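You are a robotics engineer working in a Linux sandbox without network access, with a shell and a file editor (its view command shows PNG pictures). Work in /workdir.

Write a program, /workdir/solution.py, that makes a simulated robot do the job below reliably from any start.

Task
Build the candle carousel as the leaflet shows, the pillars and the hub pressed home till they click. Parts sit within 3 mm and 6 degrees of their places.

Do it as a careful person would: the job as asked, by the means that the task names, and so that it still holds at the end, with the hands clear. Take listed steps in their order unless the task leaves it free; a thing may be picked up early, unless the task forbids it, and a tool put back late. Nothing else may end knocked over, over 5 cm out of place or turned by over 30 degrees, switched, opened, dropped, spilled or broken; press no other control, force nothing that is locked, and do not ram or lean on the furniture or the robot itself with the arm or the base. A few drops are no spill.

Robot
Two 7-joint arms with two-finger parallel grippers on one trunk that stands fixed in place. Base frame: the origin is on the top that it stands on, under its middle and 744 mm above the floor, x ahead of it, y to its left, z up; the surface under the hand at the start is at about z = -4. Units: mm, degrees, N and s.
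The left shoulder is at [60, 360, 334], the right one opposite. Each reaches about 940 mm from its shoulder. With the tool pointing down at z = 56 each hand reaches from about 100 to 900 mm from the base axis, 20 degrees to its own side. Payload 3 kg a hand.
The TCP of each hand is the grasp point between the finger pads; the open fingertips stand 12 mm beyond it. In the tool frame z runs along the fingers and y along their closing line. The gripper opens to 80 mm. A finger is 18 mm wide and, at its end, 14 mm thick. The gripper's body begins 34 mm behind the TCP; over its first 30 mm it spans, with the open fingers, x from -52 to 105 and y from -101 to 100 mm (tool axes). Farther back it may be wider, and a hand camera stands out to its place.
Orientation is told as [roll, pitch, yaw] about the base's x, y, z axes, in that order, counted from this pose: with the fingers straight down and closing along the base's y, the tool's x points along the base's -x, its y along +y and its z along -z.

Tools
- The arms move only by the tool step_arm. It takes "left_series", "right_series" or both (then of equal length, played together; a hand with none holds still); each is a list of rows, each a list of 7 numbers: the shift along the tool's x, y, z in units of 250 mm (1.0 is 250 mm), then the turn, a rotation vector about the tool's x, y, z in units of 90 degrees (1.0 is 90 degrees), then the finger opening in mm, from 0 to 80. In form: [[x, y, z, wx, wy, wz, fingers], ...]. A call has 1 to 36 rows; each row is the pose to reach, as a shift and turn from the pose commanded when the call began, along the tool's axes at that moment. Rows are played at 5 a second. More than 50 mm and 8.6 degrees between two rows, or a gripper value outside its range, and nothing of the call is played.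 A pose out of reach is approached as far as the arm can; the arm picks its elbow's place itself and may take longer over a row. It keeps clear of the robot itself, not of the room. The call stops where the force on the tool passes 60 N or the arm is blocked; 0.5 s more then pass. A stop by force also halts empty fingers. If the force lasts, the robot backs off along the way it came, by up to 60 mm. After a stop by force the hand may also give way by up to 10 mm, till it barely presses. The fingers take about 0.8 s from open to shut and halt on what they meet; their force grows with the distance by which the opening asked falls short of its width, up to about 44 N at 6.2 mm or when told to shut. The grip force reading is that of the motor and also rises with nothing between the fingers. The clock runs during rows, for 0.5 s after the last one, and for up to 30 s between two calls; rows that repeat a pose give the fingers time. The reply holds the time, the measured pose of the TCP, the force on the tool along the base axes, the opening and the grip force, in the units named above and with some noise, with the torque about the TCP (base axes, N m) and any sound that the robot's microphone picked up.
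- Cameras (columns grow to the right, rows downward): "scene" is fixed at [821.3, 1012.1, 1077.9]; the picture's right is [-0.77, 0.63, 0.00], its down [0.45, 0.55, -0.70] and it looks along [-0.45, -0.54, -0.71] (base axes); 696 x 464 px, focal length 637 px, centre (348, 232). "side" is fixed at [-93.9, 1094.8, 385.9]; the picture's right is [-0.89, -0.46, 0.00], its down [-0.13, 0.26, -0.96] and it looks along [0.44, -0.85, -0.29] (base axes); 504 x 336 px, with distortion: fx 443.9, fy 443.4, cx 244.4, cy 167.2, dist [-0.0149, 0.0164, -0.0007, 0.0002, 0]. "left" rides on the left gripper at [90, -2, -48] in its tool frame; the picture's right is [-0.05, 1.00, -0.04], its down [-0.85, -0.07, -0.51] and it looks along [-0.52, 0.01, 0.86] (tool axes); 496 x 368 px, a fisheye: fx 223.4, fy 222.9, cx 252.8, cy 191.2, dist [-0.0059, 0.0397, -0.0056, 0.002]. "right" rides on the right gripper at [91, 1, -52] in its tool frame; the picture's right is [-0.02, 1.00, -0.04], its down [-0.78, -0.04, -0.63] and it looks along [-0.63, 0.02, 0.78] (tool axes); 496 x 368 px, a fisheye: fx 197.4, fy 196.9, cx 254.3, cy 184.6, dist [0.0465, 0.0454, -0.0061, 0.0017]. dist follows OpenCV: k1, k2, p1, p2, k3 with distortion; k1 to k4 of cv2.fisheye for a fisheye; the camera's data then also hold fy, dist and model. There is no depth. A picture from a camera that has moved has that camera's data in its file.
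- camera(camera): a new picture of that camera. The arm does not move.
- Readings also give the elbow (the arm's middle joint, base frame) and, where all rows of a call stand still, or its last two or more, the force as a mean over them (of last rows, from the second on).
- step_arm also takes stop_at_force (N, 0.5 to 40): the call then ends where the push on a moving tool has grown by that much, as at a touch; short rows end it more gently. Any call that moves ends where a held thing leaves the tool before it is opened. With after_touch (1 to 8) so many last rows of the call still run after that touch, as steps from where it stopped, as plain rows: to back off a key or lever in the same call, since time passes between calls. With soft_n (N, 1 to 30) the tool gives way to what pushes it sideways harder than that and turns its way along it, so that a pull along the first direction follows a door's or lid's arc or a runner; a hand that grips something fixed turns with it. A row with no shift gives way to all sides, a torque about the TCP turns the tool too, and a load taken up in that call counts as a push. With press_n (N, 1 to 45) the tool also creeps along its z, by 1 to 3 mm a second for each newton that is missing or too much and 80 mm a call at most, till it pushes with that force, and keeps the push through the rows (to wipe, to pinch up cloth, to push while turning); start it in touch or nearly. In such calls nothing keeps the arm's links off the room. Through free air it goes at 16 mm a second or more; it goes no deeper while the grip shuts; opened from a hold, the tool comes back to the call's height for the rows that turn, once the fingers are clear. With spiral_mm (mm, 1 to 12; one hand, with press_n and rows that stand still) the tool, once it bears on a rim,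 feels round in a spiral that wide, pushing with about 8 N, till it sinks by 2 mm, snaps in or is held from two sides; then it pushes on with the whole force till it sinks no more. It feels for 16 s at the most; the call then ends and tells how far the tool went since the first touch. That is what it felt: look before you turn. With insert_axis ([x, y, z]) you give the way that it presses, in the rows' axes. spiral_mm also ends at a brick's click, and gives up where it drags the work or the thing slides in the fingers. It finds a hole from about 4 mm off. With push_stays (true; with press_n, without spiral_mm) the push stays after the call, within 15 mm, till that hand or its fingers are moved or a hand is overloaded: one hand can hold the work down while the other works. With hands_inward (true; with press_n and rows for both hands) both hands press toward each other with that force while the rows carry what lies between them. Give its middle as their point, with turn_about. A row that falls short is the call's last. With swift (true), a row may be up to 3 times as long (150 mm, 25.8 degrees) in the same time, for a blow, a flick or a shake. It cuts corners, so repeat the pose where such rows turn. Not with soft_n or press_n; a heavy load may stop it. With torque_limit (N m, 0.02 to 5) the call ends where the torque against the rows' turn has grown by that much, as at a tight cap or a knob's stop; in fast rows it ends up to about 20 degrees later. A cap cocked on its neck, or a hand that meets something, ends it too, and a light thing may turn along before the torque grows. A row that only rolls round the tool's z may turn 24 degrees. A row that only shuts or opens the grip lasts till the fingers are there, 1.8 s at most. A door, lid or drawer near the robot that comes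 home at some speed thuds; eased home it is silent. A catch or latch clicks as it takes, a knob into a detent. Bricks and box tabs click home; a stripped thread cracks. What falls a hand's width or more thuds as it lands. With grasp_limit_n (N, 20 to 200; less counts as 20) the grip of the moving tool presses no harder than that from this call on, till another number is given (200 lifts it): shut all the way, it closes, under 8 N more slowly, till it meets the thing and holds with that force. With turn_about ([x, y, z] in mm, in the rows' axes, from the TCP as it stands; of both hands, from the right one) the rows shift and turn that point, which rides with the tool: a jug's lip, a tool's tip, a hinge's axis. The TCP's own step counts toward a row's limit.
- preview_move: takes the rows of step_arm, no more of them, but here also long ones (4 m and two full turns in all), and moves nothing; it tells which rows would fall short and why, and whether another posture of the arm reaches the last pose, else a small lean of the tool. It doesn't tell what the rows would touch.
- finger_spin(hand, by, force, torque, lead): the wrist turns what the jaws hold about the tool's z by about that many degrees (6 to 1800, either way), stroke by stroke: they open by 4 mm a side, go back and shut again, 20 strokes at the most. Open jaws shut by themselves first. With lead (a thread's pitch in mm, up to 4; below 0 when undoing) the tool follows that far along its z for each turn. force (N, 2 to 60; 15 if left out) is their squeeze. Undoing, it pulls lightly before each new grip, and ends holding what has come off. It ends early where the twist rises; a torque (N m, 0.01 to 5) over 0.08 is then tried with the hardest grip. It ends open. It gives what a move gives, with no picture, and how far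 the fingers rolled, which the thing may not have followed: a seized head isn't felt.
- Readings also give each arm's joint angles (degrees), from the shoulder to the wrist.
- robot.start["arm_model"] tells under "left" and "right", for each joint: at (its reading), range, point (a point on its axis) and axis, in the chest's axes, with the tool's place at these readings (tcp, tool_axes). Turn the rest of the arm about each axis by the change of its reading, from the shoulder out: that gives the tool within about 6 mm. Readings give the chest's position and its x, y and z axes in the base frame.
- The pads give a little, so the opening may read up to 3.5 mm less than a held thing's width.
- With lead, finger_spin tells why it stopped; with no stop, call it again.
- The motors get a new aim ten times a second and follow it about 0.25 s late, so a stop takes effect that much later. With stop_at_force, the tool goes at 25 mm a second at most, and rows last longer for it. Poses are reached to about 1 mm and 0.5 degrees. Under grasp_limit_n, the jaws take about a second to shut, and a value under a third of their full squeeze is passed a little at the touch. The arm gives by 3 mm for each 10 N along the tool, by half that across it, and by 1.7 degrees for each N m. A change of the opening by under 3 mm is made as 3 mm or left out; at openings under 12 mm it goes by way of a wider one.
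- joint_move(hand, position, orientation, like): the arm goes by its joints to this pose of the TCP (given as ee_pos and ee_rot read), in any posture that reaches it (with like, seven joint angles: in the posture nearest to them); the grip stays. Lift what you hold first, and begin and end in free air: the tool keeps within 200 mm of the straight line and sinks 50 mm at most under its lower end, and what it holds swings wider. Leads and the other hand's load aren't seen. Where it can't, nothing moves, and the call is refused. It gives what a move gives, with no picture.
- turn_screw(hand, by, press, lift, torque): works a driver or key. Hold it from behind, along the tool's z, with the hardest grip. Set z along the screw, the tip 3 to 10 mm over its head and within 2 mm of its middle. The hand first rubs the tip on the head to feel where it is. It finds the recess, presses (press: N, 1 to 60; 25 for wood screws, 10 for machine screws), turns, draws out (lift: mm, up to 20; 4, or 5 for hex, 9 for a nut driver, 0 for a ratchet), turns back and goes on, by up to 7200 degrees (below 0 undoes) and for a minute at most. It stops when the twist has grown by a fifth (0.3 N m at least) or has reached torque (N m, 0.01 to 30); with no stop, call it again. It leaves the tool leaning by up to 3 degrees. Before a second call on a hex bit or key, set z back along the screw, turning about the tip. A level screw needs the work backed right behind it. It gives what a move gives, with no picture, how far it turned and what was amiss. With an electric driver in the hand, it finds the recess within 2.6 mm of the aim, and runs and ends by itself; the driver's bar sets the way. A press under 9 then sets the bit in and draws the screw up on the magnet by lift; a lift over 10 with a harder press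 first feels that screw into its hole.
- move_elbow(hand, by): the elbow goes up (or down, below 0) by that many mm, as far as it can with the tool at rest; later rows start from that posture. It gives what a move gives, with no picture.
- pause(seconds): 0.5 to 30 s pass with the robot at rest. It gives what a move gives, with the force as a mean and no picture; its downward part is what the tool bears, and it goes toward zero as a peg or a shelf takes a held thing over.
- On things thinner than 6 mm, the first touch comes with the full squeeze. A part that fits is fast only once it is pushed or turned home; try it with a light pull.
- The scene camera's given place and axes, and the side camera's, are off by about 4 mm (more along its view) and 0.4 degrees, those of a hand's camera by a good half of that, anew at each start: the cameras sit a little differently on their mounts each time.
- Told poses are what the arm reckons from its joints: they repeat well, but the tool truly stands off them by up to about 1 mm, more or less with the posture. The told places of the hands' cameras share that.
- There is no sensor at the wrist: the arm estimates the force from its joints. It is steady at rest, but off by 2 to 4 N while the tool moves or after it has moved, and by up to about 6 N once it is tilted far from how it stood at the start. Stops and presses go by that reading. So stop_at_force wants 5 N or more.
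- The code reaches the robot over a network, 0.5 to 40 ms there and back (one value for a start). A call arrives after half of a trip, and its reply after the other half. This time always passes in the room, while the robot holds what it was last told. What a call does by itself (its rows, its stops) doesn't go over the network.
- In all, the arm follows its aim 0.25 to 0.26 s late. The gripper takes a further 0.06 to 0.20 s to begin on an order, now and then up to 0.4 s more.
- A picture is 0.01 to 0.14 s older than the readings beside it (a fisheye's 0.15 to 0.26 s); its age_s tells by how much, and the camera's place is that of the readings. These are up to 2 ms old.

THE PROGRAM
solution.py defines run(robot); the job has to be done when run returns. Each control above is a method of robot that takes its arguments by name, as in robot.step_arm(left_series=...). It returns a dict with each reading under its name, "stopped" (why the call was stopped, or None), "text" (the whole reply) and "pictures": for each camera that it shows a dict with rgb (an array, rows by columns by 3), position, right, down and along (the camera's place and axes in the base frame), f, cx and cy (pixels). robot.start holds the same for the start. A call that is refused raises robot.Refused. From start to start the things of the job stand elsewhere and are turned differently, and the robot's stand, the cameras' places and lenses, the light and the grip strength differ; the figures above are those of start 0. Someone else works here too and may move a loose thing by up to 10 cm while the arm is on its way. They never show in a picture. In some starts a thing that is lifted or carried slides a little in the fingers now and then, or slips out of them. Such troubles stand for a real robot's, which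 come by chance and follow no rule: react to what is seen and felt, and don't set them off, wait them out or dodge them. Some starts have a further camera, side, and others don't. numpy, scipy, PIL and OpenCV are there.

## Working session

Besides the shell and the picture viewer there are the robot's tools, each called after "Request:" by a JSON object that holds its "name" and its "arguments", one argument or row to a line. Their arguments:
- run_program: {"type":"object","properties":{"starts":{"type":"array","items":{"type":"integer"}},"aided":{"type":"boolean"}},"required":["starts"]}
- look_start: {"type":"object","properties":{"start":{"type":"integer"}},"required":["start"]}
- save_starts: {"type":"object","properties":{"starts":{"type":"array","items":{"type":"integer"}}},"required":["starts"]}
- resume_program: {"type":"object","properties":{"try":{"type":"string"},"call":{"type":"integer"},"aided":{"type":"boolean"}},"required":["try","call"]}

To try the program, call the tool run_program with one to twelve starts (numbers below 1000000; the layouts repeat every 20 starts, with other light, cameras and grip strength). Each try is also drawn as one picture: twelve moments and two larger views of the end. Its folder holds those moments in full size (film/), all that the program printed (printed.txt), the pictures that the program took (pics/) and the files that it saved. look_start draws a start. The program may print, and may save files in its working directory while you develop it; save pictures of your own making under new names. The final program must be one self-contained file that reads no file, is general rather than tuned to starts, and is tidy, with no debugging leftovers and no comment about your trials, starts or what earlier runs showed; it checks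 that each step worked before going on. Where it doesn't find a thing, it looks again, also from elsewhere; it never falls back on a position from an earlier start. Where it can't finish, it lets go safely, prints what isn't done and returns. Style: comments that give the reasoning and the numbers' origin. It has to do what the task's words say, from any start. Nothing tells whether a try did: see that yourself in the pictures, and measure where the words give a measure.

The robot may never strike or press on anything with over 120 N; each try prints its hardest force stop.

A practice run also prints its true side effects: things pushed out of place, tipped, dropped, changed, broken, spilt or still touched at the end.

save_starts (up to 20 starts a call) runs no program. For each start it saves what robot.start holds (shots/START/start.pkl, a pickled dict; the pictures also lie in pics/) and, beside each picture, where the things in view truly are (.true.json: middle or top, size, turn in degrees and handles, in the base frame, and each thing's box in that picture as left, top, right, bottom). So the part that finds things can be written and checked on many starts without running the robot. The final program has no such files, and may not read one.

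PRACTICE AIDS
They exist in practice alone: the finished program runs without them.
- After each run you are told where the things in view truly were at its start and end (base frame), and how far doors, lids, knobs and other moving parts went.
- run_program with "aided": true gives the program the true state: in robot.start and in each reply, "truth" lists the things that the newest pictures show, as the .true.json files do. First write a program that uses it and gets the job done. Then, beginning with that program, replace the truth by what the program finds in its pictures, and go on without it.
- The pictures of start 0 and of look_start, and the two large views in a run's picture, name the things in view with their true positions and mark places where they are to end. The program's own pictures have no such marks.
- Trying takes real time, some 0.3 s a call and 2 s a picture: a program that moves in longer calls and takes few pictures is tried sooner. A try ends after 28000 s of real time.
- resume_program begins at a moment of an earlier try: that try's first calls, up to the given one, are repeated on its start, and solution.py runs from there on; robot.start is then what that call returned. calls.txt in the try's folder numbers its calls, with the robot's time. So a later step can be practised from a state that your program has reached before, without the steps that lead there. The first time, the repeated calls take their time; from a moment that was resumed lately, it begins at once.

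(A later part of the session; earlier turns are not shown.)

```bash
cd /workdir && cat src/i_plan.py
```

```text
# ---------------------------------------------------------------------------
# Planning one part's move: which part, which seat, which arm, and from which side
# ---------------------------------------------------------------------------
class Seat:
    """A place on another thing. The part goes in over its last depth mm and fits again after period degrees."""

    def __init__(self, kind, owner, local, depth, period):
        self.kind, self.owner, self.local, self.depth, self.period = kind, owner, local, depth, period

    @property
    def pose(self):
        return self.owner.pose @ self.local

    def height_of(self, thing):
        return (inverse(self.pose) @ thing.pose)[2, 3]


# point: lies between the pads. width: of the part there. opening: on the way to it.
# tilts: of the hand against the part's axis, the best first. turns: about that axis. rolls: of the closing line toward it.
Grip = namedtuple("Grip", "point width opening tilts turns rolls", defaults=(range(0, 360, 6), (0,)))
STEEP = (0, 10, -10, 17, 24, -20, 32, 40, 48)
LEANING = (20, 25, 15, 30, 36, 42, 50, -20, -30)  # the wrist leans away from the spindle
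GRIPS = {
    # Tall parts are held as far down as the gripper's body, 34 mm behind the TCP, allows.
    "spindle": Grip((0, 0, 192), 6, 28, STEEP),
    "pillar": Grip((0, 0, 148), 16, 36, STEEP, range(0, 360, 12)),
    "disc": Grip((0, 0, 34), 17, 32, STEEP),
    "toadstool": Grip((0, 0, 41), 28, 44, LEANING),
    "bell": Grip((0, 0, 39), 20, 40, LEANING),
    "tree": Grip((0, 0, 33.5), 22.8, 40, LEANING),  # at the rim of a tier; its slopes would squeeze it out
    "candle": Grip((0, 0, 56), 14, 30, LEANING, range(0, 360, 12)),
    "crown": Grip((0, 0, 22), 28, 44, STEEP),
    "hub": Grip((0, 0, 34), 58, 76, STEEP, range(0, 360, 15)),
    "vane": Grip((18.5, 0, 34), 12, 28, STEEP, (0, 180)),
}
# On its way down the spindle the disc is held from the side: below 65 degrees the spindle meets the camera.
SIDE_GRIP = Grip((0, 0, 28), 17, 28, (71,))
# A part that has fallen over is taken by its foot, which leaves the usual grip free for the other hand.
UPENDED = [sign * tilt for tilt in (*range(100, 181, 10), *range(90, 39, -10)) for sign in (1, -1)]
FOOT_GRIPS = {
    **dict.fromkeys(SPOTS, [Grip((0, 0, 3.5), 22, 42, UPENDED)]),
    "spindle": [Grip((0, 0, z), 6, 24, UPENDED) for z in (60, 100, 140)],
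    "pillar": [Grip((0, 0, z), 16.5, 34, UPENDED) for z in (95, 60)],
    "candle": [Grip((0, 0, z), 14, 30, UPENDED) for z in (22, 8)],
    "crown": [Grip(polar(50, angle, 4.5), 14.6, 32, UPENDED, (angle, angle + 180)) for angle in (90, 210, 330)],
    "hub": [Grip((0, 0, 1), 17, 34, UPENDED)],
    "vane": [Grip((0, 0, z), 8, 24, UPENDED, (90, 270)) for z in (5, 2)],
    "disc": [],
}
RACK_GRIP = Grip((0, 0, 27), 22, 46, (0,))
EASY_REACH = 300  # nearer to its shoulder a hand comes down to the table only with a tilt of 20 degrees or more


class Stand:
    """The hand at one end of a move: at grasp in the frame of its subject, which is a thing or a seat."""

    def __init__(self, arm, subject, grasp, opening, rise, balls, failures):
        self.arm, self.subject, self.grasp, self.rise, self.balls = arm, subject, grasp, rise, balls
        self.tool, self.cost, hand = subject.pose @ grasp, np.inf, arm.hand(opening)
        loose = isinstance(subject, Thing) and subject.parent is None
        if loose:  # a part that lies flat is taken with the very tips, which just clear its ground
            sunk = subject.skin[:, 2].min() + 1 - apply(self.tool, hand.skin)[:, 2].min()
            if sunk > 13:
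                return
            self.tool = shifted(self.tool, UP * max(sunk, 0))
            self.grasp = inverse(subject.pose) @ self.tool
        wrist = apply(self.tool, (0, 0, -215)) - arm.chain.shoulder
        if norm(wrist[:2]) > 200 and norm(wrist) < 800:
            body = apply(self.tool, hand.skin[hand.skin[:, 2] < -30])
            clutter = arm.world.table + (RACK_TOP if loose else RIM_TOP)
            gap = min(arm.gap(hand, self.tool, balls), body[:, 2].min() - clutter)
            # The pictures place things to 2 mm; from 14 mm on, more room is worth nothing.
            if gap > 2:
                self.cost = max(14 - gap, 0) ** 2 / 6 + max(norm(wrist) - 620, 0) / 15
                self.cost += abs(wrap(bearing(self.tool[:3, 1]) - 90 - bearing(wrist))) / 120  # the wrist's roll
                self.cost += 10 * sum(np.abs((self.tool - T) / (1, 1, 1, 50)).max() < 0.4 for T in failures)

    @cached_property
    def posture(self):
        """The joints rise mm above this stand, if the arm can come straight down from there; else None.

        Near the shoulder, or in the other hand, a part can be reached only along the tilted fingers.
        """
        arm, back = self.arm, -self.tool[:3, 2]
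        ways = [UP, back / back[2]] if isinstance(self.subject, Thing) and back[2] > 0.6 else [UP]
        if self.subject is arm.other.held:
            ways = [back]
        for way, joints in product(ways, arm.chain.postures(self.tool)):
            for lift in np.linspace(0, self.rise, 3 + int(self.rise / 80)):
                T = shifted(self.tool, way * lift)
                joints = arm.chain.solve(T, joints)
                if not arm.chain.is_easy(joints) or arm.link_gap(joints, self.balls) < 8:
                    break
                if way is not UP and arm.gap(arm.hand(40), T, self.balls) < 2:
                    break
            else:
                if any(arm.ways_up(joints, self.balls)):
                    return joints
        return None

    def confirm(self, tool):
        """The clearances hold only near the pose for which they were worked out."""
        change = inverse(self.tool) @ tool
        if norm(change[:3, 3]) > 12 or norm(turn_of(change[:3, :3])) > 10:
            raise Changed("a close look calls for another plan")

    @property
    def strain(self):
        """What the posture adds to the cost: a swung or folded elbow, a twisted or straight wrist leave few ways out."""
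        if self.posture is None:
            return np.inf
        _, _, swing, fold, twist, bend, _ = self.posture
        return np.maximum((abs(swing) - 15, fold - 160, abs(twist) - 50, 10 - bend), 0) @ (0.2, 0.3, 0.1, 0.3)


Move = namedtuple("Move", "cost pick place grip")
NO_MOVE = Move(np.inf, None, None, None)


def cheapest(moves, best):
    """The cheapest of these moves and the best one so far; postures take long to find, so they come last."""
    for move in sorted(moves, key=lambda move: move.cost):
        cost = move.cost
        for end in filter(None, (move.pick, move.place)):
            cost += end.strain if cost < best.cost else 0
        if cost < best.cost:
            best = move._replace(cost=cost)
    return best


def grasp_of(grip, scale, turned, tilt, roll=0):
    return pose(vec(*grip.point) * scale, turn(UP * turned) @ turn((roll, 0, 0)) @ tool_axes(0, tilt))


def plan_picks(world, arm, things, grip, grasps, failures):
    """Yields (key, stand) for the grasps, on each of the things, at which the open hand has room."""
    shape, giver, hand = things[0].shape, arm.other, arm.hand(grip.opening)
    for thing in things:
        in_rack = thing.kind == "vane" and not world.is_fallen("vane", thing.pose)  # its grip ends just above that
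        balls = arm.fixtures([thing] + world.all("tray") * in_rack)
        for key, grasp in grasps.items():
            rise = 130 if giver.held else max(thing.skin[:, 2].max() - (thing.pose @ grasp)[2, 3] + 35, 50)
            stand = Stand(arm, thing, grasp, grip.opening, rise, balls, failures)
            if stand.cost < np.inf:
                room = shape.clearance(hand, stand.grasp)
                for opening in (giver.width, giver.width + 10) if giver.held else ():
                    room = min(room, 0.5 * giver.hand(opening).clearance(hand, thing.local @ grasp) - 0.5)
                stand.cost += 2 * max(3 - room, 0)
                if room > 0.5:
                    yield key, stand


def plan_move(world, arms, things, seats, grip, failures):
    """The cheapest move of one of the things to one of the seats; a part that is held already has no pick."""
    holder, best = next((arm for arm in arms if arm.held), None), NO_MOVE
    # The part will have left its old place, and the side grip is made to pass the spindle.
    passed = things + (world.all("spindle") if grip is SIDE_GRIP else [])
    for rank, tilt in enumerate(grip.tilts[:1] if holder else grip.tilts):
        for arm in [holder] if holder else sorted(arms, key=lambda arm: arm.is_parked):
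            reluctance = 2 * rank + arm.is_parked
            if reluctance >= best.cost:
                continue
            if holder:  # a vane fits only one way round
                turns = [0] if arm.held.kind == "vane" else grip.turns
                grasps = {turned: upright((0, 0, 0), turned) @ inverse(arm.held.local) for turned in turns}
                picks = [(0, None, 0)]
            else:
                grasps = {turned: grasp_of(grip, world.scale, turned, tilt) for turned in grip.turns}
                picks = [(turned, stand, stand.cost) for turned, stand in plan_picks(world, arm, things, grip, grasps, failures)
                         if reluctance + stand.cost < best.cost]
            balls, moves = arm.fixtures(passed), []
            for seat, turned in product(seats, grasps):
                fitting = [(pick, cost) for azimuth, pick, cost in picks if (azimuth - turned) % seat.period == 0]
                if fitting:
                    place = Stand(arm, seat, grasps[turned], grip.width + 7, seat.depth + 25, balls, failures)
                    moves += [Move(reluctance + cost + place.cost, pick, place, grip) for pick, cost in fitting]
            best = cheapest(moves, best)
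    return best


def plan_rescue(world, arms, thing, failures):
    """A pick of a fallen part by its foot; else, to move it to where there is room, by its middle or its ends."""
    grips, height, best = FOOT_GRIPS[thing.kind], 2 * thing.shape.middle[2] / world.scale, NO_MOVE
    stopgaps = [GRIPS[thing.kind]._replace(tilts=[*STEEP, *UPENDED])]
    if thing.kind in SPOTS:
        stopgaps.append(Grip((0, 0, height / 2), height, height + 16, (0,), rolls=(90, -90, 80, -80, 100, -100)))
    for grip, arm in product(grips + stopgaps, arms):
        reluctance = 15 * any(grip is stopgap for stopgap in stopgaps)
        if reluctance < best.cost:
            grasps = {key: grasp_of(grip, world.scale, *key) for key in product(grip.turns, grip.tilts, grip.rolls)}
            # The wide gripper gets down to the table only with its closing line about level.
            grasps = {key: T for key, T in grasps.items() if abs((thing.pose @ T)[2, 1]) < 0.15 < -(thing.pose @ T)[2, 2]}
            best = cheapest([Move(reluctance + stand.cost + grip.tilts.index(tilt) / 3, stand, None, grip)
                             for (_, tilt, _), stand in plan_picks(world, arm, [thing], grip, grasps, failures)], best)
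    return best


def plan_rest(world, arm, lying, failures):
    """A move that sets the held part, as it was lying, on the bare table between the base and the robot."""
    base, shape, balls = world.the("base"), arm.held.shape, arm.fixtures()
    grasp = pose(-vec(*apply(lying, shape.middle)[:2], apply(lying, shape.skin)[:, 2].min())) @ lying @ inverse(arm.held.local)
    spots = [base.pose[:3, 3] + polar(115 + min(shape.radius, 55), angle) for angle in (165, 180, 195)]
    stands = [Stand(arm, Seat(None, base, inverse(base.pose) @ upright(spot, yaw), 0, 360), grasp, arm.width + 16, 50, balls, failures)
              for spot, yaw in product(spots, range(0, 360, 15))]
    # Midway between the shoulders both hands can come from any side.
    return cheapest([Move(stand.cost + abs(stand.tool[1, 3]) / 10, None, stand, None) for stand in stands
                     if arm.gap(shape, stand.tool @ arm.held.local, balls) > 5], NO_MOVE)


def plan_tray_path(world, arm, vanes):
    """Two poses through which the tray can be slid so that these vanes are far enough from the shoulder, or None."""
    tray, shoulder = world.the("tray"), arm.chain.shoulder
    balls = world.obstacles([tray, *world.on_tray()])
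    balls = balls[balls[:, 2] < world.table + 40]
    balls[:, 2] = world.table + 2
    grips = apply(inverse(tray.pose), [apply(vane.pose, GRIPS["vane"].point) for vane in vanes])

    def moved(x, y, yaw):
        return shifted(tray.pose @ upright((0, 0, 0), yaw), (x, y, 0))

    def gaps(T):
        """To each ball, and to the plate under the arm, which ends 100 mm ahead of the shoulder."""
        return np.r_[tray.shape.distance(apply(inverse(T), balls[:, :3])) - balls[:, 3],
                     apply(T, tray.shape.skin)[:, 0].min() - shoulder[0] - 100]

    needed = np.minimum(gaps(tray.pose) - 2, 15)
    # The table reaches over 200 mm beyond the tray's far and outer sides. A degree of turn counts like 4 mm.
    goals = sorted(grid(range(0, 201, 20), range(-160, 21, 20), (0, 15, 30)), key=lambda goal: norm(goal * (1, 1, 4)))
    for distance, goal in product((EASY_REACH + 20, EASY_REACH - 10, EASY_REACH - 40), goals[1:]):
        if norm((apply(moved(*goal), grips) - shoulder)[:, :2]).min() > distance:
            for corner in goal * [(0.5, 0.5, 0.5), (0.4, 1, 0.5), (0.2, 1, 0), (0, 1, 0)]:
                way = [*np.linspace(goal, corner, 6), *np.linspace(corner, 0, 6)]
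                if all((gaps(moved(*point)) > needed).all() for point in way):
                    return [moved(*corner), moved(*goal)]
    return None


def plan_tray_grip(world, arm, path, failures):
    """The best stand at an empty hole of the rack from which the hand can follow the tray's path."""
    tray, stands = world.the("tray"), []
    balls, beyond = arm.fixtures([tray]), arm.fixtures([tray, *world.on_tray()])
    for x, yaw in product((125, 75, 25, -25), (0, 180)):
        grasp = pose((vec(x, 0, 0) + RACK_GRIP.point) * world.scale, tool_axes(yaw))
        stand = Stand(arm, tray, grasp, RACK_GRIP.opening, 50, balls, failures)
        if stand.cost + stand.strain < np.inf:
            if all(arm.chain.is_easy(arm.chain.solve(T @ grasp, stand.posture))
                   and arm.gap(arm.hand(RACK_GRIP.opening), T @ grasp, beyond) > 15 for T in path):
                stands.append(stand)
    if not stands:
        raise Failed("the hand can't take the tray")
    return min(stands, key=lambda stand: stand.cost + stand.strain)
```

```bash
cd /workdir && cat src/h_arm.py
```

```text
# ---------------------------------------------------------------------------
# An arm: its readings, its clearance from things, and moves that keep that clearance
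# ---------------------------------------------------------------------------
CAMERA_POST = np.array([(20, 0, 40, 65), (-20, 0, 200, 45), (-60, 0, 360, 45)], float)  # between the shoulders
BERTH = 50  # the robot lets its arms come no closer to each other
WRIST_BERTH = 270  # nor a wrist to the other shoulder
TRAVEL_GAP = 22  # kept from everything on the way, where the path is known less well than at its ends


class Arm:
    def __init__(self, robot, name, world):
        self.robot, self.name, self.world = robot, name, world
        self.side = 1 if name == "left" else -1
        self.other = None
        self.rest = pose((240, 690 * self.side, 470), tool_axes(60 * self.side))  # out of the other arm's way
        start = robot.start
        chest = pose(start["chest position"], np.array(start["chest axes"], float).T)
        self.chain = Chain(start["arm_model"][name], chest)
        self.read(start)
        self.opening, self.heard = 80.0, set()
        self.known_width = 0.0  # the opening when the held part was last seen
        self.camera = Camera(start["pictures"][name], self.pose)
        self._hands = {}

    def read(self, reply):
        axes = Rotation.from_euler("xyz", reply[self.name + "_ee_rot"], degrees=True).as_matrix()
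        self.pose = pose(reply[self.name + "_ee_pos"], axes @ FINGERS_DOWN)
        self.joints = vec(*reply[self.name + "_joint angles"])
        self.force = vec(*reply[self.name + "_wrist_force"])
        self.width = reply[self.name + "_gripper_width"]

    def call(self, control, **arguments):
        try:
            reply = getattr(self.robot, control)(**arguments)
        except self.robot.Refused as refusal:
            raise Failed(f"{control} was refused: {refusal}") from None
        self.read(reply)
        self.other.read(reply)
        self.heard |= set(re.findall("[a-z]+", str(reply.get("heard", ""))))
        holder = self.other if self.other.held else self
        thing = holder.held
        # The thinnest part, the spindle, reads 3.5 to 6 mm, and the fingers may shut on it when another part leaves.
        if thing and holder.width < (8 if thing.kind in THREADED else 2):
            thing.attach(None)
            thing.lost, thing.staged = True, False
            holder.grip(holder.known_width + 4)
            raise Slipped(f"the {thing.kind} left the fingers")
        return reply

    @property
    def held(self):
        return next((thing for thing in self.world.things if thing.parent is self), None)

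    @property
    def has_slid(self):
        return self.held and abs(self.width - self.known_width) > 1

    def look(self):
        self.call("pause", seconds=0.5)  # a picture is up to 0.26 s older than its readings
        view = View(self.camera, self.robot.camera(camera=self.name)["pictures"][self.name], self.width)
        view.load = self.riders(self.pose)[1:] + [(finger_shape(self.other.width), self.other.pose)]
        return view

    def line(self, path, speed=150.0, dwell=0, **options):
        """Moves straight to a pose, or through a list of them, at speed (mm/s), then stands for dwell rows."""
        stops = [np.eye(4), *(inverse(self.pose) @ np.reshape(path, (-1, 4, 4)))]
        rows = []
        for A, B in zip(stops, stops[1:]):
            count = max(5 * norm((B - A)[:3, 3]) / speed, norm(turn_of(A[:3, :3].T @ B[:3, :3])) / 8)
            count = int(np.clip(np.ceil(count), 1, (36 - dwell) // (len(stops) - 1)))
            poses = [between(A, B, (k + 1) / count) for k in range(count)]
            rows += [np.r_[T[:3, 3] / 250, turn_of(T[:3, :3]) / 90, self.opening].tolist() for T in poses]
        return self.call("step_arm", **{self.name + "_series": rows + rows[-1:] * dwell}, **options)

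    def move(self, path, speed=150.0):
        """A move through free air."""
        self.expect_arrival(self.line(path, speed), np.reshape(path, (-1, 4, 4))[-1])

    def expect_arrival(self, reply, goal):
        if reply["stopped"] or norm((goal - self.pose)[:3, 3]) > 6:
            self.call("pause", seconds=1)  # emptied fingers need this long to show it
            if not self.has_slid:
                raise Failed(f"the {self.name} arm stopped: {reply['stopped'] or 'out of reach'}")
        if self.has_slid:
            raise Changed(f"the {self.held.kind} slid in the fingers")

    def feel(self, goal, speed=25.0, force=7):
        """A slow straight move that ends at a touch; tells by how many mm it fell short.

        The force reading is off by up to 4 N in motion, so a touch counts only if it comes again in its place.
        """
        for _ in range(4):
            before = self.pose
            if not self.line(goal, speed, stop_at_force=force)["stopped"] or norm((self.pose - before)[:3, 3]) < 1.5:
                break
        return norm((goal - self.pose)[:3, 3])

    def settle(self, goal, carried=np.eye(4)):
        """Brings a frame that rides on the tool to goal, mending what the joints' friction leaves over."""
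        self.move(goal @ inverse(carried), 100)
        for _ in range(3):
            miss = goal[:3, 3] - (self.pose @ carried)[:3, 3]
            if norm(miss[:2]) < 0.25 and abs(miss[2]) < 0.6:
                break
            self.move(shifted(self.pose, miss))

    def grip(self, opening):
        opening = float(np.clip(opening, 0, 80))
        if opening != self.opening:
            self.opening = opening
            self.line(self.pose, dwell=1)

    def hand(self, opening):
        key = round(opening), *self.camera.mount[:3, 3].round()
        if key not in self._hands:
            self._hands[key] = hand_shape(key[0], vec(*key[1:]))
        return self._hands[key]

    def links(self, joints):
        """Balls that cover the forearm and the wrist."""
        tool, points, axes = self.chain.forward(joints)
        elbow, wrist, cheek = points[3], points[4], points[4] - 75 * axes[5]
        balls = [(*elbow, 85), (*wrist, 75), (*cheek, 62), (*apply(tool, (0, 0, -215)), 62)]
        return np.array(balls + [(*(elbow + share * (cheek - elbow)), 70) for share in (0.25, 0.5, 0.75)])

    def fixtures(self, without=()):
        """Balls that cover the things, the post and the shoulders."""
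        columns = [(*arm.chain.shoulder[:2], z, radius + berth) for arm, berth in ((self, 0), (self.other, BERTH))
                   for z, radius in ((30, 85), (110, 75), (190, 75), (arm.chain.shoulder[2], 100))]
        return np.vstack([self.world.obstacles(without), CAMERA_POST, columns])

    def surroundings(self):
        """Balls that cover all that this arm must keep off: the fixtures and the other arm."""
        hand = apply(self.other.pose, self.other.hand(80).skin[::6])
        other = np.vstack([self.other.links(self.other.joints), np.c_[hand, np.zeros(len(hand))]])
        return np.vstack([self.fixtures(), other + (0, 0, 0, BERTH)])

    def gap(self, shape, T, balls):
        """How far a shape at T stays from the balls, up to 30 mm."""
        near = balls[norm(balls[:, :3] - apply(T, shape.middle)) - balls[:, 3] < shape.radius + 30]
        centres, big = apply(inverse(T), near[:, :3]), near[:, 3] > 30
        distance = shape.distance(centres)
        if big.any():  # that bound is too low so far from the shape
            distance[big] = cdist(centres[big], shape.skin).min(1)
        return (distance - near[:, 3]).min(initial=30)

    def link_gap(self, joints, balls):
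        links = self.links(joints)
        gaps = (cdist(links[:, :3], balls[:, :3]) - balls[:, 3]).min(1)
        return min((np.minimum(gaps, links[:, 2] - self.world.table) - links[:, 3]).min(),
                   norm(links[1, :3] - self.other.chain.shoulder) - WRIST_BERTH)

    def riders(self, tool):
        return [(self.hand(self.width), tool)] + ([(self.held.shape, tool @ self.held.local)] if self.held else [])

    def room(self, tool, balls):
        """How far the hand and what it holds stay from the balls and above what isn't known."""
        return min(min(self.gap(shape, T, balls), apply(T, shape.skin)[:, 2].min() - self.world.floor)
                   for shape, T in self.riders(tool))

    def rooms(self, tool, balls):
        """How far they stay from the things, and from the robot, whose balls are the big ones."""
        return vec(*(min(self.gap(shape, T, balls[(balls[:, 3] > 30) == big]) for shape, T in self.riders(tool))
                     for big in (False, True)))

    def is_clear(self, joints, balls):
        return self.room(self.chain.forward(joints)[0], balls) > TRAVEL_GAP and self.link_gap(joints, balls) > 5

    def can_step(self, goal):
        """Whether a short straight move to goal is free and within reach."""
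        joints, balls = self.chain.solve(goal, self.joints), self.surroundings()
        return (self.chain.is_easy(joints) and self.link_gap(joints, balls) > 5
                and all(self.room(between(self.pose, goal, share), balls) > 8 for share in (0.25, 0.5, 0.75, 1)))

    def ways_up(self, joints, balls):
        """Yields the ways from this posture up into clear air, as (tool poses, last posture).

        Close to a shoulder they bend away from it: it bulges, and the elbow can't fold all the way.
        """
        path = [self.chain.forward(joints)[0]]
        outward = unit(min(((path[0][:3, 3] - arm.chain.shoulder) * (1, 1, 0) for arm in (self, self.other)), key=norm))
        room = self.rooms(path[0], balls)
        for _ in range(10):
            if self.is_clear(joints, balls):
                yield path, joints
            for out, needed in ((0, room - 4), (15, room), (35, room)):
                T = shifted(path[-1], 40 * UP + out * outward)
                higher = self.chain.solve(T, joints)
                if (self.chain.is_easy(higher) and self.link_gap(higher, balls) > min(0, self.link_gap(joints, balls))
                        and all((self.rooms(between(path[-1], T, share), balls) > np.minimum(8, needed)).all()
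                                for share in ((0.33, 0.67, 1) if out else (1,)))):
                    break
            else:
                return
            path, joints = [*path, T], higher

    def route(self, start, posture):
        """The lowest way between postures: (path up, postures before and after crossing over, path down), or None."""
        balls = self.surroundings()
        pairs = product(self.ways_up(start, balls), self.ways_up(posture, balls))
        for (up, first), (down, last) in sorted(pairs, key=lambda pair: np.hypot(len(pair[0][0]), len(pair[1][0]))):
            shares = np.linspace(0, 1, 3 + int(np.abs((last - first) * (2, 2, 2, 2, 1, 1, 0.5)).max() / 4))
            if all(self.is_clear(first + share * (last - first), balls) for share in [*shares[3::4], *shares]):
                return up[1:], first, last, down[-2::-1]
        return None

    def climb(self):
        """Where no way up is left in this posture, the robot may find one with its elbow; tells whether it rose."""
        balls, start = self.surroundings(), self.pose
        needed = np.minimum(3, self.rooms(start, balls) - 4)
        for _ in range(8):
            higher = shifted(self.pose, 40 * UP)
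            if any(self.ways_up(self.joints, balls)) or (self.rooms(higher, balls) < needed).any():
                break
            self.move(higher, 100)
        return self.pose[2, 3] > start[2, 3] + 10

    def travel(self, posture, route=None):
        """Rises as far as needed, crosses over by the joints and comes down to the posture."""
        route = route or self.route(self.joints, posture) or (self.climb() and self.route(self.joints, posture))
        if not route:
            # A detour with the hand high up and far out, where it has room to turn.
            via = (self.joints + posture) / 2
            via[1:6] = -10, 0, 100, 0, 90
            first, route = self.route(self.joints, via), self.route(via, posture)
            if not (first and route):
                raise Failed(f"the {self.name} arm has no free way")
            self.travel(via, first)
        up, first, last, down = route
        if up:
            self.move(up, 210)
            if np.abs(self.joints - first).max() > 25:  # the robot has put its elbow elsewhere
                return self.travel(posture)
        # Short legs keep the robot's own path close to the one that was checked.
        first = self.joints
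        legs = 1 + int(np.abs((last - first) * (1, 1, 1, 1, 1, 1, 0.5)).max() / 80)
        for leg in range(1, legs + 1):
            joints = first + (last - first) * leg / legs
            T = self.chain.forward(joints)[0]
            angles = Rotation.from_matrix(T[:3, :3] @ FINGERS_DOWN).as_euler("xyz", degrees=True)
            self.expect_arrival(self.call("joint_move", hand=self.name, position=T[:3, 3].tolist(),
                                          orientation=angles.tolist(), like=joints.tolist()), T)
        if down:
            self.move(down)

    @property
    def is_parked(self):
        return norm(self.rest[:3, 3] - self.pose[:3, 3]) < 30

    def park(self):
        if not self.is_parked:
            self.travel(self.chain.postures(self.rest)[0])

    def viewpoint(self, eye, yaw, tilt):
        """The tool's pose that brings the camera to eye."""
        axes = tool_axes(yaw, tilt)
        return pose(eye - axes @ self.camera.mount[:3, 3], axes)

    def look_from(self, choices):
        """A view from the first of these tool poses that can be reached, else None."""
        balls = self.surroundings()
        for goal in choices:
            for posture in self.chain.postures(goal)[:1] if self.room(goal, balls) > TRAVEL_GAP else []:
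                route = self.is_clear(posture, balls) and self.route(self.joints, posture)
                if route:
                    self.travel(posture, route)
                    return self.look()
        return None

    def look_past(self, distance):
        """Views from both sides of where the hand stands, past what it holds."""
        here, views = self.pose, []
        ahead = bearing(here[:3, 1]) - 90
        for side in (-1, 1):
            choices = (shifted(here, polar(distance, ahead + side * angle, up)) for up in (0, 15) for angle in (60, 90, 30))
            aside = next(filter(self.can_step, choices), None)
            if aside is not None:
                self.move(aside)
                views.append(self.look())
                self.move(here)
        return views

    def look_around(self, point, distance=260.0, sides=(-50, 50), slant=0):
        """Views of a point from above, or by slant degrees lower, one from each side of the line from the shoulder."""
        heading, views = bearing(point - self.chain.shoulder), []
        for side in sides:
            # Along this ray of the tool's frame the camera looks well past the fingers.
            ray = unit(vec(-0.4, 0, 1))
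            turns = [(heading + share * side, tilt - slant) for share, tilt in ((1, 0), (1.7, 0), (1, 15), (0.5, 40))]
            views.append(self.look_from(self.viewpoint(point - far * (tool_axes(yaw, tilt) @ ray), yaw, tilt)
                                        for far in distance + vec(0, 70, 150, 250) for yaw, tilt in turns))
        return [view for view in views if view]
```

```bash
cd /workdir && cat src/g_world.py src/j_survey.py
```

```text
# ---------------------------------------------------------------------------
# What is known of the table: every thing's pose, found in pictures
# ---------------------------------------------------------------------------
TRAY_FLOOR = 4.8  # above the table
RIM_TOP, RACK_TOP = 16.0, 27.0  # trays and racks aren't sought; only the fingers go lower than these
RACKED = ("spindle", "candle", "pillar", "vane")  # they stand in the holes of racks
THREADED = ("disc", "crown", "hub")  # they go over the spindle
RACK = Shape(rod("brown", 12, 0, RACK_TOP))  # what hides their feet
TALLEST = 240.0  # the spindle in its bearing; the leaflet is higher only far back
# How many there are of each. They are sought in this order: the bold ones explain their colours first.
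COUNTS = {"base": 1, "leaflet": 1, "disc": 1, "crown": 1, "hub": 1, "vane": 6, "pillar": 3, "tree": 1, "candle": 3,
          "toadstool": 1, "bell": 1, "spindle": 1, "tray": 1}
FLAT = ("base", "leaflet", "tray")  # they stand on the table itself and are never lifted
# After this turn about its axis a thing looks the same. The others are round.
PERIODS = {"base": 120, "crown": 120, "hub": 60, "disc": 360, "vane": 360, "leaflet": 360, "tray": 360, "block": 90}
TABLE = vec(360, 0, 0), (280, 780)  # middle and half sides of what the arms can reach
SEEN = 0.55  # things that are there agree with their outline by 0.7 or more, look-alikes by under 0.5


class Thing:
    """It lies loose (no parent), is held (an arm) or is mounted on another thing."""

    def __init__(self, kind, shape, T):
        self.kind, self.shape = kind, shape
        self.parent, self.local, self.seat = None, T, None
        self.lost = False  # it has left the pose that is kept here
        self.staged = False  # it has been put down once to be gripped anew
        self.doubts = 0  # how often it was taken for gone and found in its place

    @property
    def pose(self):
        return self.local if self.parent is None else self.parent.pose @ self.local

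    @pose.setter
    def pose(self, T):
        self.local = T if self.parent is None else inverse(self.parent.pose) @ T

    @property
    def middle(self):
        return apply(self.pose, self.shape.middle)

    def attach(self, parent, seat=None):
        T = self.pose
        self.parent, self.seat = parent, seat
        self.pose = T

    @property
    def is_lost(self):
        return self.lost or (isinstance(self.parent, Thing) and self.parent.is_lost)

    @property
    def skin(self):
        return apply(self.pose, self.shape.skin)


def nearest(views, point, count=3):
    shown = [view for view in views if view.shows(view.pixels(point))]
    return sorted(shown, key=lambda view: norm(view.eye - point))[:count]


def likeliest(sightings):
    return max(sightings, key=lambda seen: seen.agreement)


class World:
    def __init__(self):
        self.things = []
        self.table = -4.0  # as the task says; the base then tells it better
        self.surveyed = False
        self.shapes = {}
        self.resize(0.96)

    @property
    def floor(self):
        """Up to this height there may be things that aren't known."""
        tops = [thing.skin[:, 2].max() if thing.parent else self.table + TRAY_FLOOR + thing.shape.skin[:, 2].max()
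                for thing in self.things if thing.is_lost]
        return max([self.table + (TRAY_FLOOR if self.surveyed else TALLEST), *tops])

    def resize(self, scale):
        self.scale = scale
        self.shapes.update({kind: Shape(solids, scale) for kind, solids in SOLIDS.items() if kind != "leaflet"})
        for thing in self.things:
            thing.shape = self.shapes[thing.kind]

    def all(self, kind):
        return [thing for thing in self.things if thing.kind == kind]

    def the(self, kind):
        if not self.all(kind):
            raise Failed(f"the {kind} was not found")
        return self.all(kind)[0]

    def resting(self, without=()):
        """The things whose places are known and that no hand holds."""
        return [thing for thing in self.things if thing not in without and not thing.is_lost
                and (thing.parent is None or isinstance(thing.parent, Thing))]

    def on_tray(self):
        """The loose parts that lie on the right tray."""
        tray = self.the("tray")
        return [thing for thing in self.resting() if thing.parent is None and thing.kind not in FLAT
                and tray.shape.distance(apply(inverse(tray.pose), [thing.middle]) * (1, 1, 0) + UP)[0] < 0]

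    def solids(self, without=()):
        return [(thing.shape, thing.pose) for thing in self.resting(without)]

    def obstacles(self, without=()):
        """Balls (x, y, z, radius) that cover the things."""
        balls = [np.zeros((0, 4))]
        steadied = any(crown.seat for crown in self.all("crown"))
        for thing in self.resting(without):
            points, radius = thing.shape.skin, 0
            if thing.kind == "leaflet":
                sheet = apply(SHEET, grid([0], range(-207, 208, 18), range(0, 300, 17)))
                points, radius = np.vstack([sheet, grid(range(0, 200, 18), (-207, 207), [0])]) * thing.shape.scale, 8
            elif thing.kind == "spindle" and thing.seat and not steadied:
                radius = 0.015 * points[:, 2]  # it wobbles in its bearing
            balls.append(np.c_[apply(thing.pose, points), np.zeros(len(points)) + radius])
        return np.vstack(balls)

    def stances(self, kind):
        """The poses, over the origin, in which this kind of thing is laid out."""
        foot = 0 if kind in FLAT else {"crown": 11, "vane": 13.2}.get(kind, TRAY_FLOOR)  # on rests, in a rack
        lean = {"spindle": 2.5, "vane": 2}.get(kind, 0)  # the play in their holes
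        if kind in ("leaflet", "tray"):
            yaws = range(-40, 41, 4)
        elif kind in PERIODS:
            yaws = range(0, PERIODS[kind], 10 if kind in ("disc", "hub") else 6)
        else:
            yaws = range(0, 360, 30) if lean else [0]
        return [pose(UP * (self.table + foot), turn(UP * yaw) @ turn((0, lean, 0))) for yaw in yaws]

    def tumbles(self, kind):
        """The poses, over the origin, in which it may lie after a fall: on the table, on something or across its edge."""
        shape, poses = self.shapes[kind], []
        rests = shape.rests
        if kind not in ("vane", "crown"):  # the others look the same however far they have rolled
            rests = {round(3 * down[2]): down for down in rests}.values()
        beds = [(0, ground) for ground in (3, 14, 26, 38)] + [(slope, 3) for slope in (-2, -1, 1, 2)]
        for down, (slope, ground) in product(rests, beds):
            axes = turn_onto(down + 1e-6, -UP)
            length = axes[:, 0 if kind == "vane" else 2]
            axes = turn(unit(np.cross(length + 1e-3, UP)) * slope * min(550 / shape.radius, 15)) @ axes
            T = pose((*-(axes @ shape.middle)[:2], self.table + ground - (shape.skin @ axes[2]).min()), axes)
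            poses += [upright((0, 0, 0), yaw) @ T for yaw in range(0, 360, 6)]
        return poses

    def is_fallen(self, kind, T):
        return kind not in FLAT and (lean_of(T) > 7 or abs(T[2, 3] - self.stances(kind)[0][2, 3]) > 7)

    def sight_loose(self, kind, views, guess, without=(), reach=5.0):
        shape = self.shapes[kind]
        middle = apply(guess, shape.middle)
        views = nearest(views, middle, 6 if kind == "leaflet" else 3) or views[-2:]
        lean, guesses = 3 if kind in ("spindle", "vane") else 0.5, [guess]
        doubt, others = (6, 6, 2, lean, lean, 10 * (kind in PERIODS)), self.solids(without)
        if kind == "crown" or self.is_fallen(kind, guess):  # the crown often lies askew on its rests
            doubt, reach = (6, 6, 6, 8, 8, 10), 1.6 * reach
        elif kind in RACKED:
            others.append((RACK, pose((*guess[:2, 3], self.table))))
            if kind == "spindle":
                guesses.append(best_lean(shape, views, apply(guess, RACK_TOP * UP), RACK_TOP, others))
        elif kind in ("leaflet", "tray"):
            doubt, reach = (15, 15, 0, 0, 0, 6), 3 * reach
        elif kind == "base":
            doubt = (6, 6, 3, 0, 0, 10)
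        return likeliest(Sighting([(shape, np.eye(4))], views, T, doubt, others, pose(middle), reach) for T in guesses)

    def is_free(self, shape, T):
        """Whether a shape can be at T without reaching into a known thing; the tray's holes aren't known."""
        for other, place in self.solids(self.all("tray")) if shape is not self.shapes["tray"] else []:
            if norm(apply(place, other.middle) - apply(T, shape.middle)) < other.radius + shape.radius:
                for a, b, into in ((shape, other, inverse(place) @ T), (other, shape, inverse(T) @ place)):
                    if b.distance(apply(into, [point for point, _ in a.core])).min() < -1:
                        return False
        return True

    def search(self, kind, views, centre, span, count=1, fallen=False):
        """Up to count sightings, near centre, of things of this kind that aren't known yet."""
        shape, found, tried = self.shapes[kind], [], 0
        if kind == "spindle" and not fallen:
            return self.search_spindle(views, centre, span)
        for guess in likely_places(shape, views, self.tumbles(kind) if fallen else self.stances(kind), centre, span):
            if not self.is_free(shape, guess):
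                continue
            if fallen:
                middle = apply(guess, shape.middle)
                guess = hunt(shape, nearest(views, middle), guess, (4, 4, 4, 6, 6, 6), pose(middle), self.solids())
            seen = self.sight_loose(kind, views, guess)
            if 0.3 < seen.agreement < 0.8:
                seen = self.sight_loose(kind, views, seen.pose)
            if kind == "disc" and seen.agreement > 0.3:  # only the colours of its spots tell these turns apart
                seen = likeliest(self.sight_loose(kind, views, seen.pose @ upright((0, 0, 0), yaw)) for yaw in (0, 120, 240))
            if seen.agreement > SEEN and self.is_free(shape, seen.pose):
                found.append(seen)
            found.sort(key=lambda seen: -seen.agreement)
            middles = [apply(seen.pose, shape.middle) for seen in found]
            found = [seen for k, seen in enumerate(found)
                     if all(norm(middles[k] - better) > (30 if kind == "vane" else 12) for better in middles[:k])]
            tried += 1
            if tried > (3 if kind in FLAT else 20) + count or sum(seen.agreement > 0.75 for seen in found) >= count:
                break
        return found[:count]

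    def add_missing(self, views, kinds=COUNTS, least=SEEN):
        """Seeks all over the table what hasn't been found yet; tells whether all is known then."""
        for kind in kinds:
            missing = COUNTS[kind] - len(self.all(kind))
            if missing:
                found = self.search_leaflet(views) if kind == "leaflet" else self.search(kind, views, *TABLE, missing)
                self.things += [Thing(kind, self.shapes[kind], seen.pose) for seen in found
                                if seen.agreement > least or kind in ("spindle", *FLAT)]
        return all(len(self.all(kind)) == COUNTS[kind] for kind in kinds)

    def search_spindle(self, views, centre, span):
        """Steel may be as grey as the table, so the spindle is sought where its block seems to be."""
        found = []
        for block in self.search("block", views, centre, span, 3):
            seen = self.sight_loose("spindle", views, block.pose)
            found += [(2 * block.agreement + seen.agreement, seen)] if seen.agreement > 0.35 else []
        return [max(found, key=lambda pair: pair[0])[1]] if found else []

    def search_leaflet(self, views):
        """It stands behind the base, and its size varies apart from that of the parts."""
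        found = []
        for size in (0.97, 1.0, 1.03, 0.94, 1.06, 0.91, 1.09):
            self.shapes["leaflet"] = shape = Shape(SOLIDS["leaflet"], size)
            found += [(seen, shape) for seen in self.search("leaflet", views, self.the("base").middle + (330, 0, 0), 260)]
            if any(seen.agreement > 0.8 for seen, _ in found):
                break
        if not found:
            return []
        seen, self.shapes["leaflet"] = max(found, key=lambda pair: pair[0].agreement)
        return [seen]

    def is_gone(self, thing, view):
        """Whether the view shows plainly that a thing is no longer where it was."""
        if norm(thing.middle - view.eye) > 420 or thing.doubts > 1 or thing.parent or thing.kind == "leaflet":
            return False
        line = Outline(view, thing.shape, thing.pose, self.solids([thing]) + view.load)
        if len(line.points) < max(15, 0.4 * line.whole):
            return False
        scores, count = line.scores(moved_copies(thing.pose, grid(range(-4, 5), range(-4, 5), [0])), count=50)
        return scores.max() < 0.3 * count

    def sight_mounted(self, thing, views):
        """The base, or a part on it, together with the parts that are fixed to that one."""
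        fixed = [other for other in self.things if other.parent is thing
                 and (thing.kind in ("disc", "hub") or other.kind == "pillar")]
        members = [(thing.shape, np.eye(4))] + [(other.shape, other.local) for other in fixed]
        others = self.solids([thing, *fixed])
        if thing.kind == "base":
            return Sighting(members, views, thing.pose, (6, 6, 0.1, 0, 0, 5), others, reach=5)
        if thing.kind == "spindle":  # it leans in its bearing
            guesses = thing.pose, thing.seat.pose, best_lean(thing.shape, views, thing.seat.pose[:3, 3], 0, others)
            return likeliest(Sighting(members, views, T, (1, 1, 0.5, 2, 2, 0), others, reach=7) for T in guesses)
        # The play in its seat is small, so each fit starts from the seat's middle.
        guess = pose(thing.seat.pose[:3, 3], thing.pose[:3, :3])
        doubt = (1.5, 1.5, 1, 2, 2, 6 * (thing.kind in PERIODS))
        seen = Sighting(members, views, guess, doubt, others, reach=5)
        if thing.kind in ("disc", "hub") and seen.agreement < 0.8:  # they spin freely, so every turn is tried
            def score(yaw):
                T = guess @ upright((0, 0, 0), yaw)
                found = [Outline(view, shape, T, others + view.load, 5, offset).scores(T[None], 4)
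                         for shape, offset in members]
                return sum(score[0] for score, _ in found) / (3 + sum(count for _, count in found)) - abs(yaw) / 2000
            view = max(views, key=lambda view: sum(len(line.points) for line in seen.lines if line.view is view))
            spun = Sighting(members, views, guess @ upright((0, 0, 0), max(range(-180, 180, 6), key=score)),
                            doubt, others, reach=5)
            if spun.agreement > seen.agreement + 0.05:
                return spun
        return seen


# ---------------------------------------------------------------------------
# Keeping the picture of the table true: the first survey, and the search for what has moved
# ---------------------------------------------------------------------------
class Lookout:
    def __init__(self, world, arms):
        self.world, self.arms = world, arms

    def sweep(self, arm, x=350, height=365):
        """Views of this arm's half of the table; tilted by 30 degrees, its camera looks straight down."""
        arm.other.park()
        views = [arm.look_from(arm.viewpoint(vec(x + ahead, y * arm.side, height + up), 0, tilt)
                               for up in (0, 60, 160) for ahead, tilt in ((0, 30), (50, 30), (0, 15)))
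                 for y in (540, 370, 200, 30)]
        return [view for view in views if view]

    def survey(self):
        """Finds every thing, the table's height, the parts' scale and the cameras' true places."""
        world, views = self.world, []
        # The arm that stands farther out has the freer way.
        for arm in sorted(self.arms, key=lambda arm: -arm.side * arm.pose[1, 3]):
            arm.park()
        for arm in self.arms:
            own = self.sweep(arm)
            arm.camera.gains = np.median([white_balance(view.rgb) for view in own], axis=0)
            for view in own:
                view.balance()
            find_pads(arm.camera, own)
            views += own
        for x, least in ((250, 0.68), (480, 0.62), (None, SEEN)):  # doubtful finds wait for more views
            if (world.all("base") or self.find_base(views)) and world.add_missing(views, least=least):
                break
            if x:
                views += [view for arm in self.arms[::-1] for view in self.sweep(arm, x)]
        for kind, count in COUNTS.items():
            if len(world.all(kind)) < count:
                raise Missing(f"only {len(world.all(kind))} of {count} were found: {kind}")
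        world.surveyed = True
        for arm, size_doubt in zip(self.arms[::-1], (0.02, 0.001)):
            self.calibrate_camera(arm, size_doubt)
        for thing in world.things:
            seen = world.sight_loose(thing.kind, views, thing.pose, [thing])
            if thing.kind != "base" and seen.agreement > SEEN:
                thing.pose = seen.pose

    def find_base(self, views):
        """The sizes vary by some percent, so several are tried."""
        world = self.world
        for scale in (0.96, 0.93, 0.99, 0.90, 1.02):
            world.resize(scale)
            if world.add_missing(views, ["base"]):
                base = world.the("base")
                for arm in self.arms:
                    own = nearest([view for view in views if view.camera is arm.camera], base.middle)
                    self.adopt(*calibrate(arm.camera, own, base.shape, base.pose, 0.03))
                return True
        return False

    def adopt(self, base_pose, size):
        self.world.the("base").pose = base_pose
        self.world.table = base_pose[2, 3]
        self.world.resize(self.world.scale * size)

    def calibrate_camera(self, arm, size_doubt):
        """Close views of the bare base, from both sides and with the fingers at several openings."""
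        world, base = self.world, self.world.the("base")
        arm.other.park()
        for _ in range(3):
            heading, views = bearing(base.middle - arm.chain.shoulder), []
            for yaw, tilt, height, opening in ((-90, 0, 104, 80), (0, 40, 134, 50), (0, 0, 84, 20), (90, 0, 104, 80)):
                arm.grip(opening)
                view = arm.look_from(pose(base.pose[:3, 3] + polar(15, heading + yaw + swing, height + up),
                                          tool_axes(heading + yaw + swing, tilt + more))
                                     for up in (0, 40, 90, 160) for more in (0, 20, -20) for swing in (0, 25, -25))
                if view and self.follow_moves(arm, view):
                    break
                views += [view] if view else []
            else:
                for _ in range(2):
                    self.adopt(*calibrate(arm.camera, views, base.shape, base.pose, size_doubt, world.solids([base])))
                return
        raise Failed("the base does not stay in its place")

    def follow_moves(self, arm, view):
        """Finds again whatever the view shows to have left its place; tells whether the arm went to look."""
        gone = [thing for thing in self.world.things if self.world.is_gone(thing, view)]
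        for thing in gone:
            print(f"the {thing.kind} is not where it was")
            thing.lost = True
        self.find_lost(arm)
        return bool(gone)

    def watch(self, arm):
        """A view in which all things are where they were."""
        view = arm.look()
        if self.follow_moves(arm, view):
            raise Changed("something was moved")
        return view

    def find_lost(self, arm):
        """Seeks each lost thing under its last place, from more and more sides, and then all over the table."""
        for thing in [thing for thing in self.world.things if thing.lost]:
            views, last = [], vec(*thing.middle[:2], self.world.table + 20)
            arm.other.park()
            for sides, span, least in (((-50, 50), 150, 0.72), ((0, 100), 250, 0.68)):
                views += arm.look_around(last, sides=sides)
                if views and self.locate(thing, views, last, span, least):
                    break
            else:
                for x, least in ((350, 0.65), (230, 0.6), (480, SEEN)):
                    views += self.sweep(arm.other, x) + self.sweep(arm, x)
                    if self.locate(thing, views, *TABLE, least):
                        break
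                else:
                    raise Missing(f"the {thing.kind} was not found again")

    def locate(self, thing, views, centre, span, least):
        """Tells whether the views show the lost thing, standing or fallen, with at least this agreement."""
        world = self.world
        seen = likeliest([world.sight_loose(thing.kind, views, thing.pose), *world.search(thing.kind, views, centre, span)])
        if thing.kind not in FLAT and seen.agreement < 0.8:
            seen = likeliest([seen, *world.search(thing.kind, views, centre, span, fallen=True)])
        if seen.agreement > least:
            T = seen.pose
            if thing.kind == "base":  # of the turns that look alike, the nearest keeps the mounted parts right
                T = T @ upright((0, 0, 0), -120 * round((bearing(T[:3, 0]) - bearing(thing.pose[:3, 0])) / 120))
                T[2, 3] = world.table
            thing.doubts += norm(T[:3, 3] - thing.pose[:3, 3]) < 5
            thing.pose, thing.lost = T, False
        return not thing.lost
```

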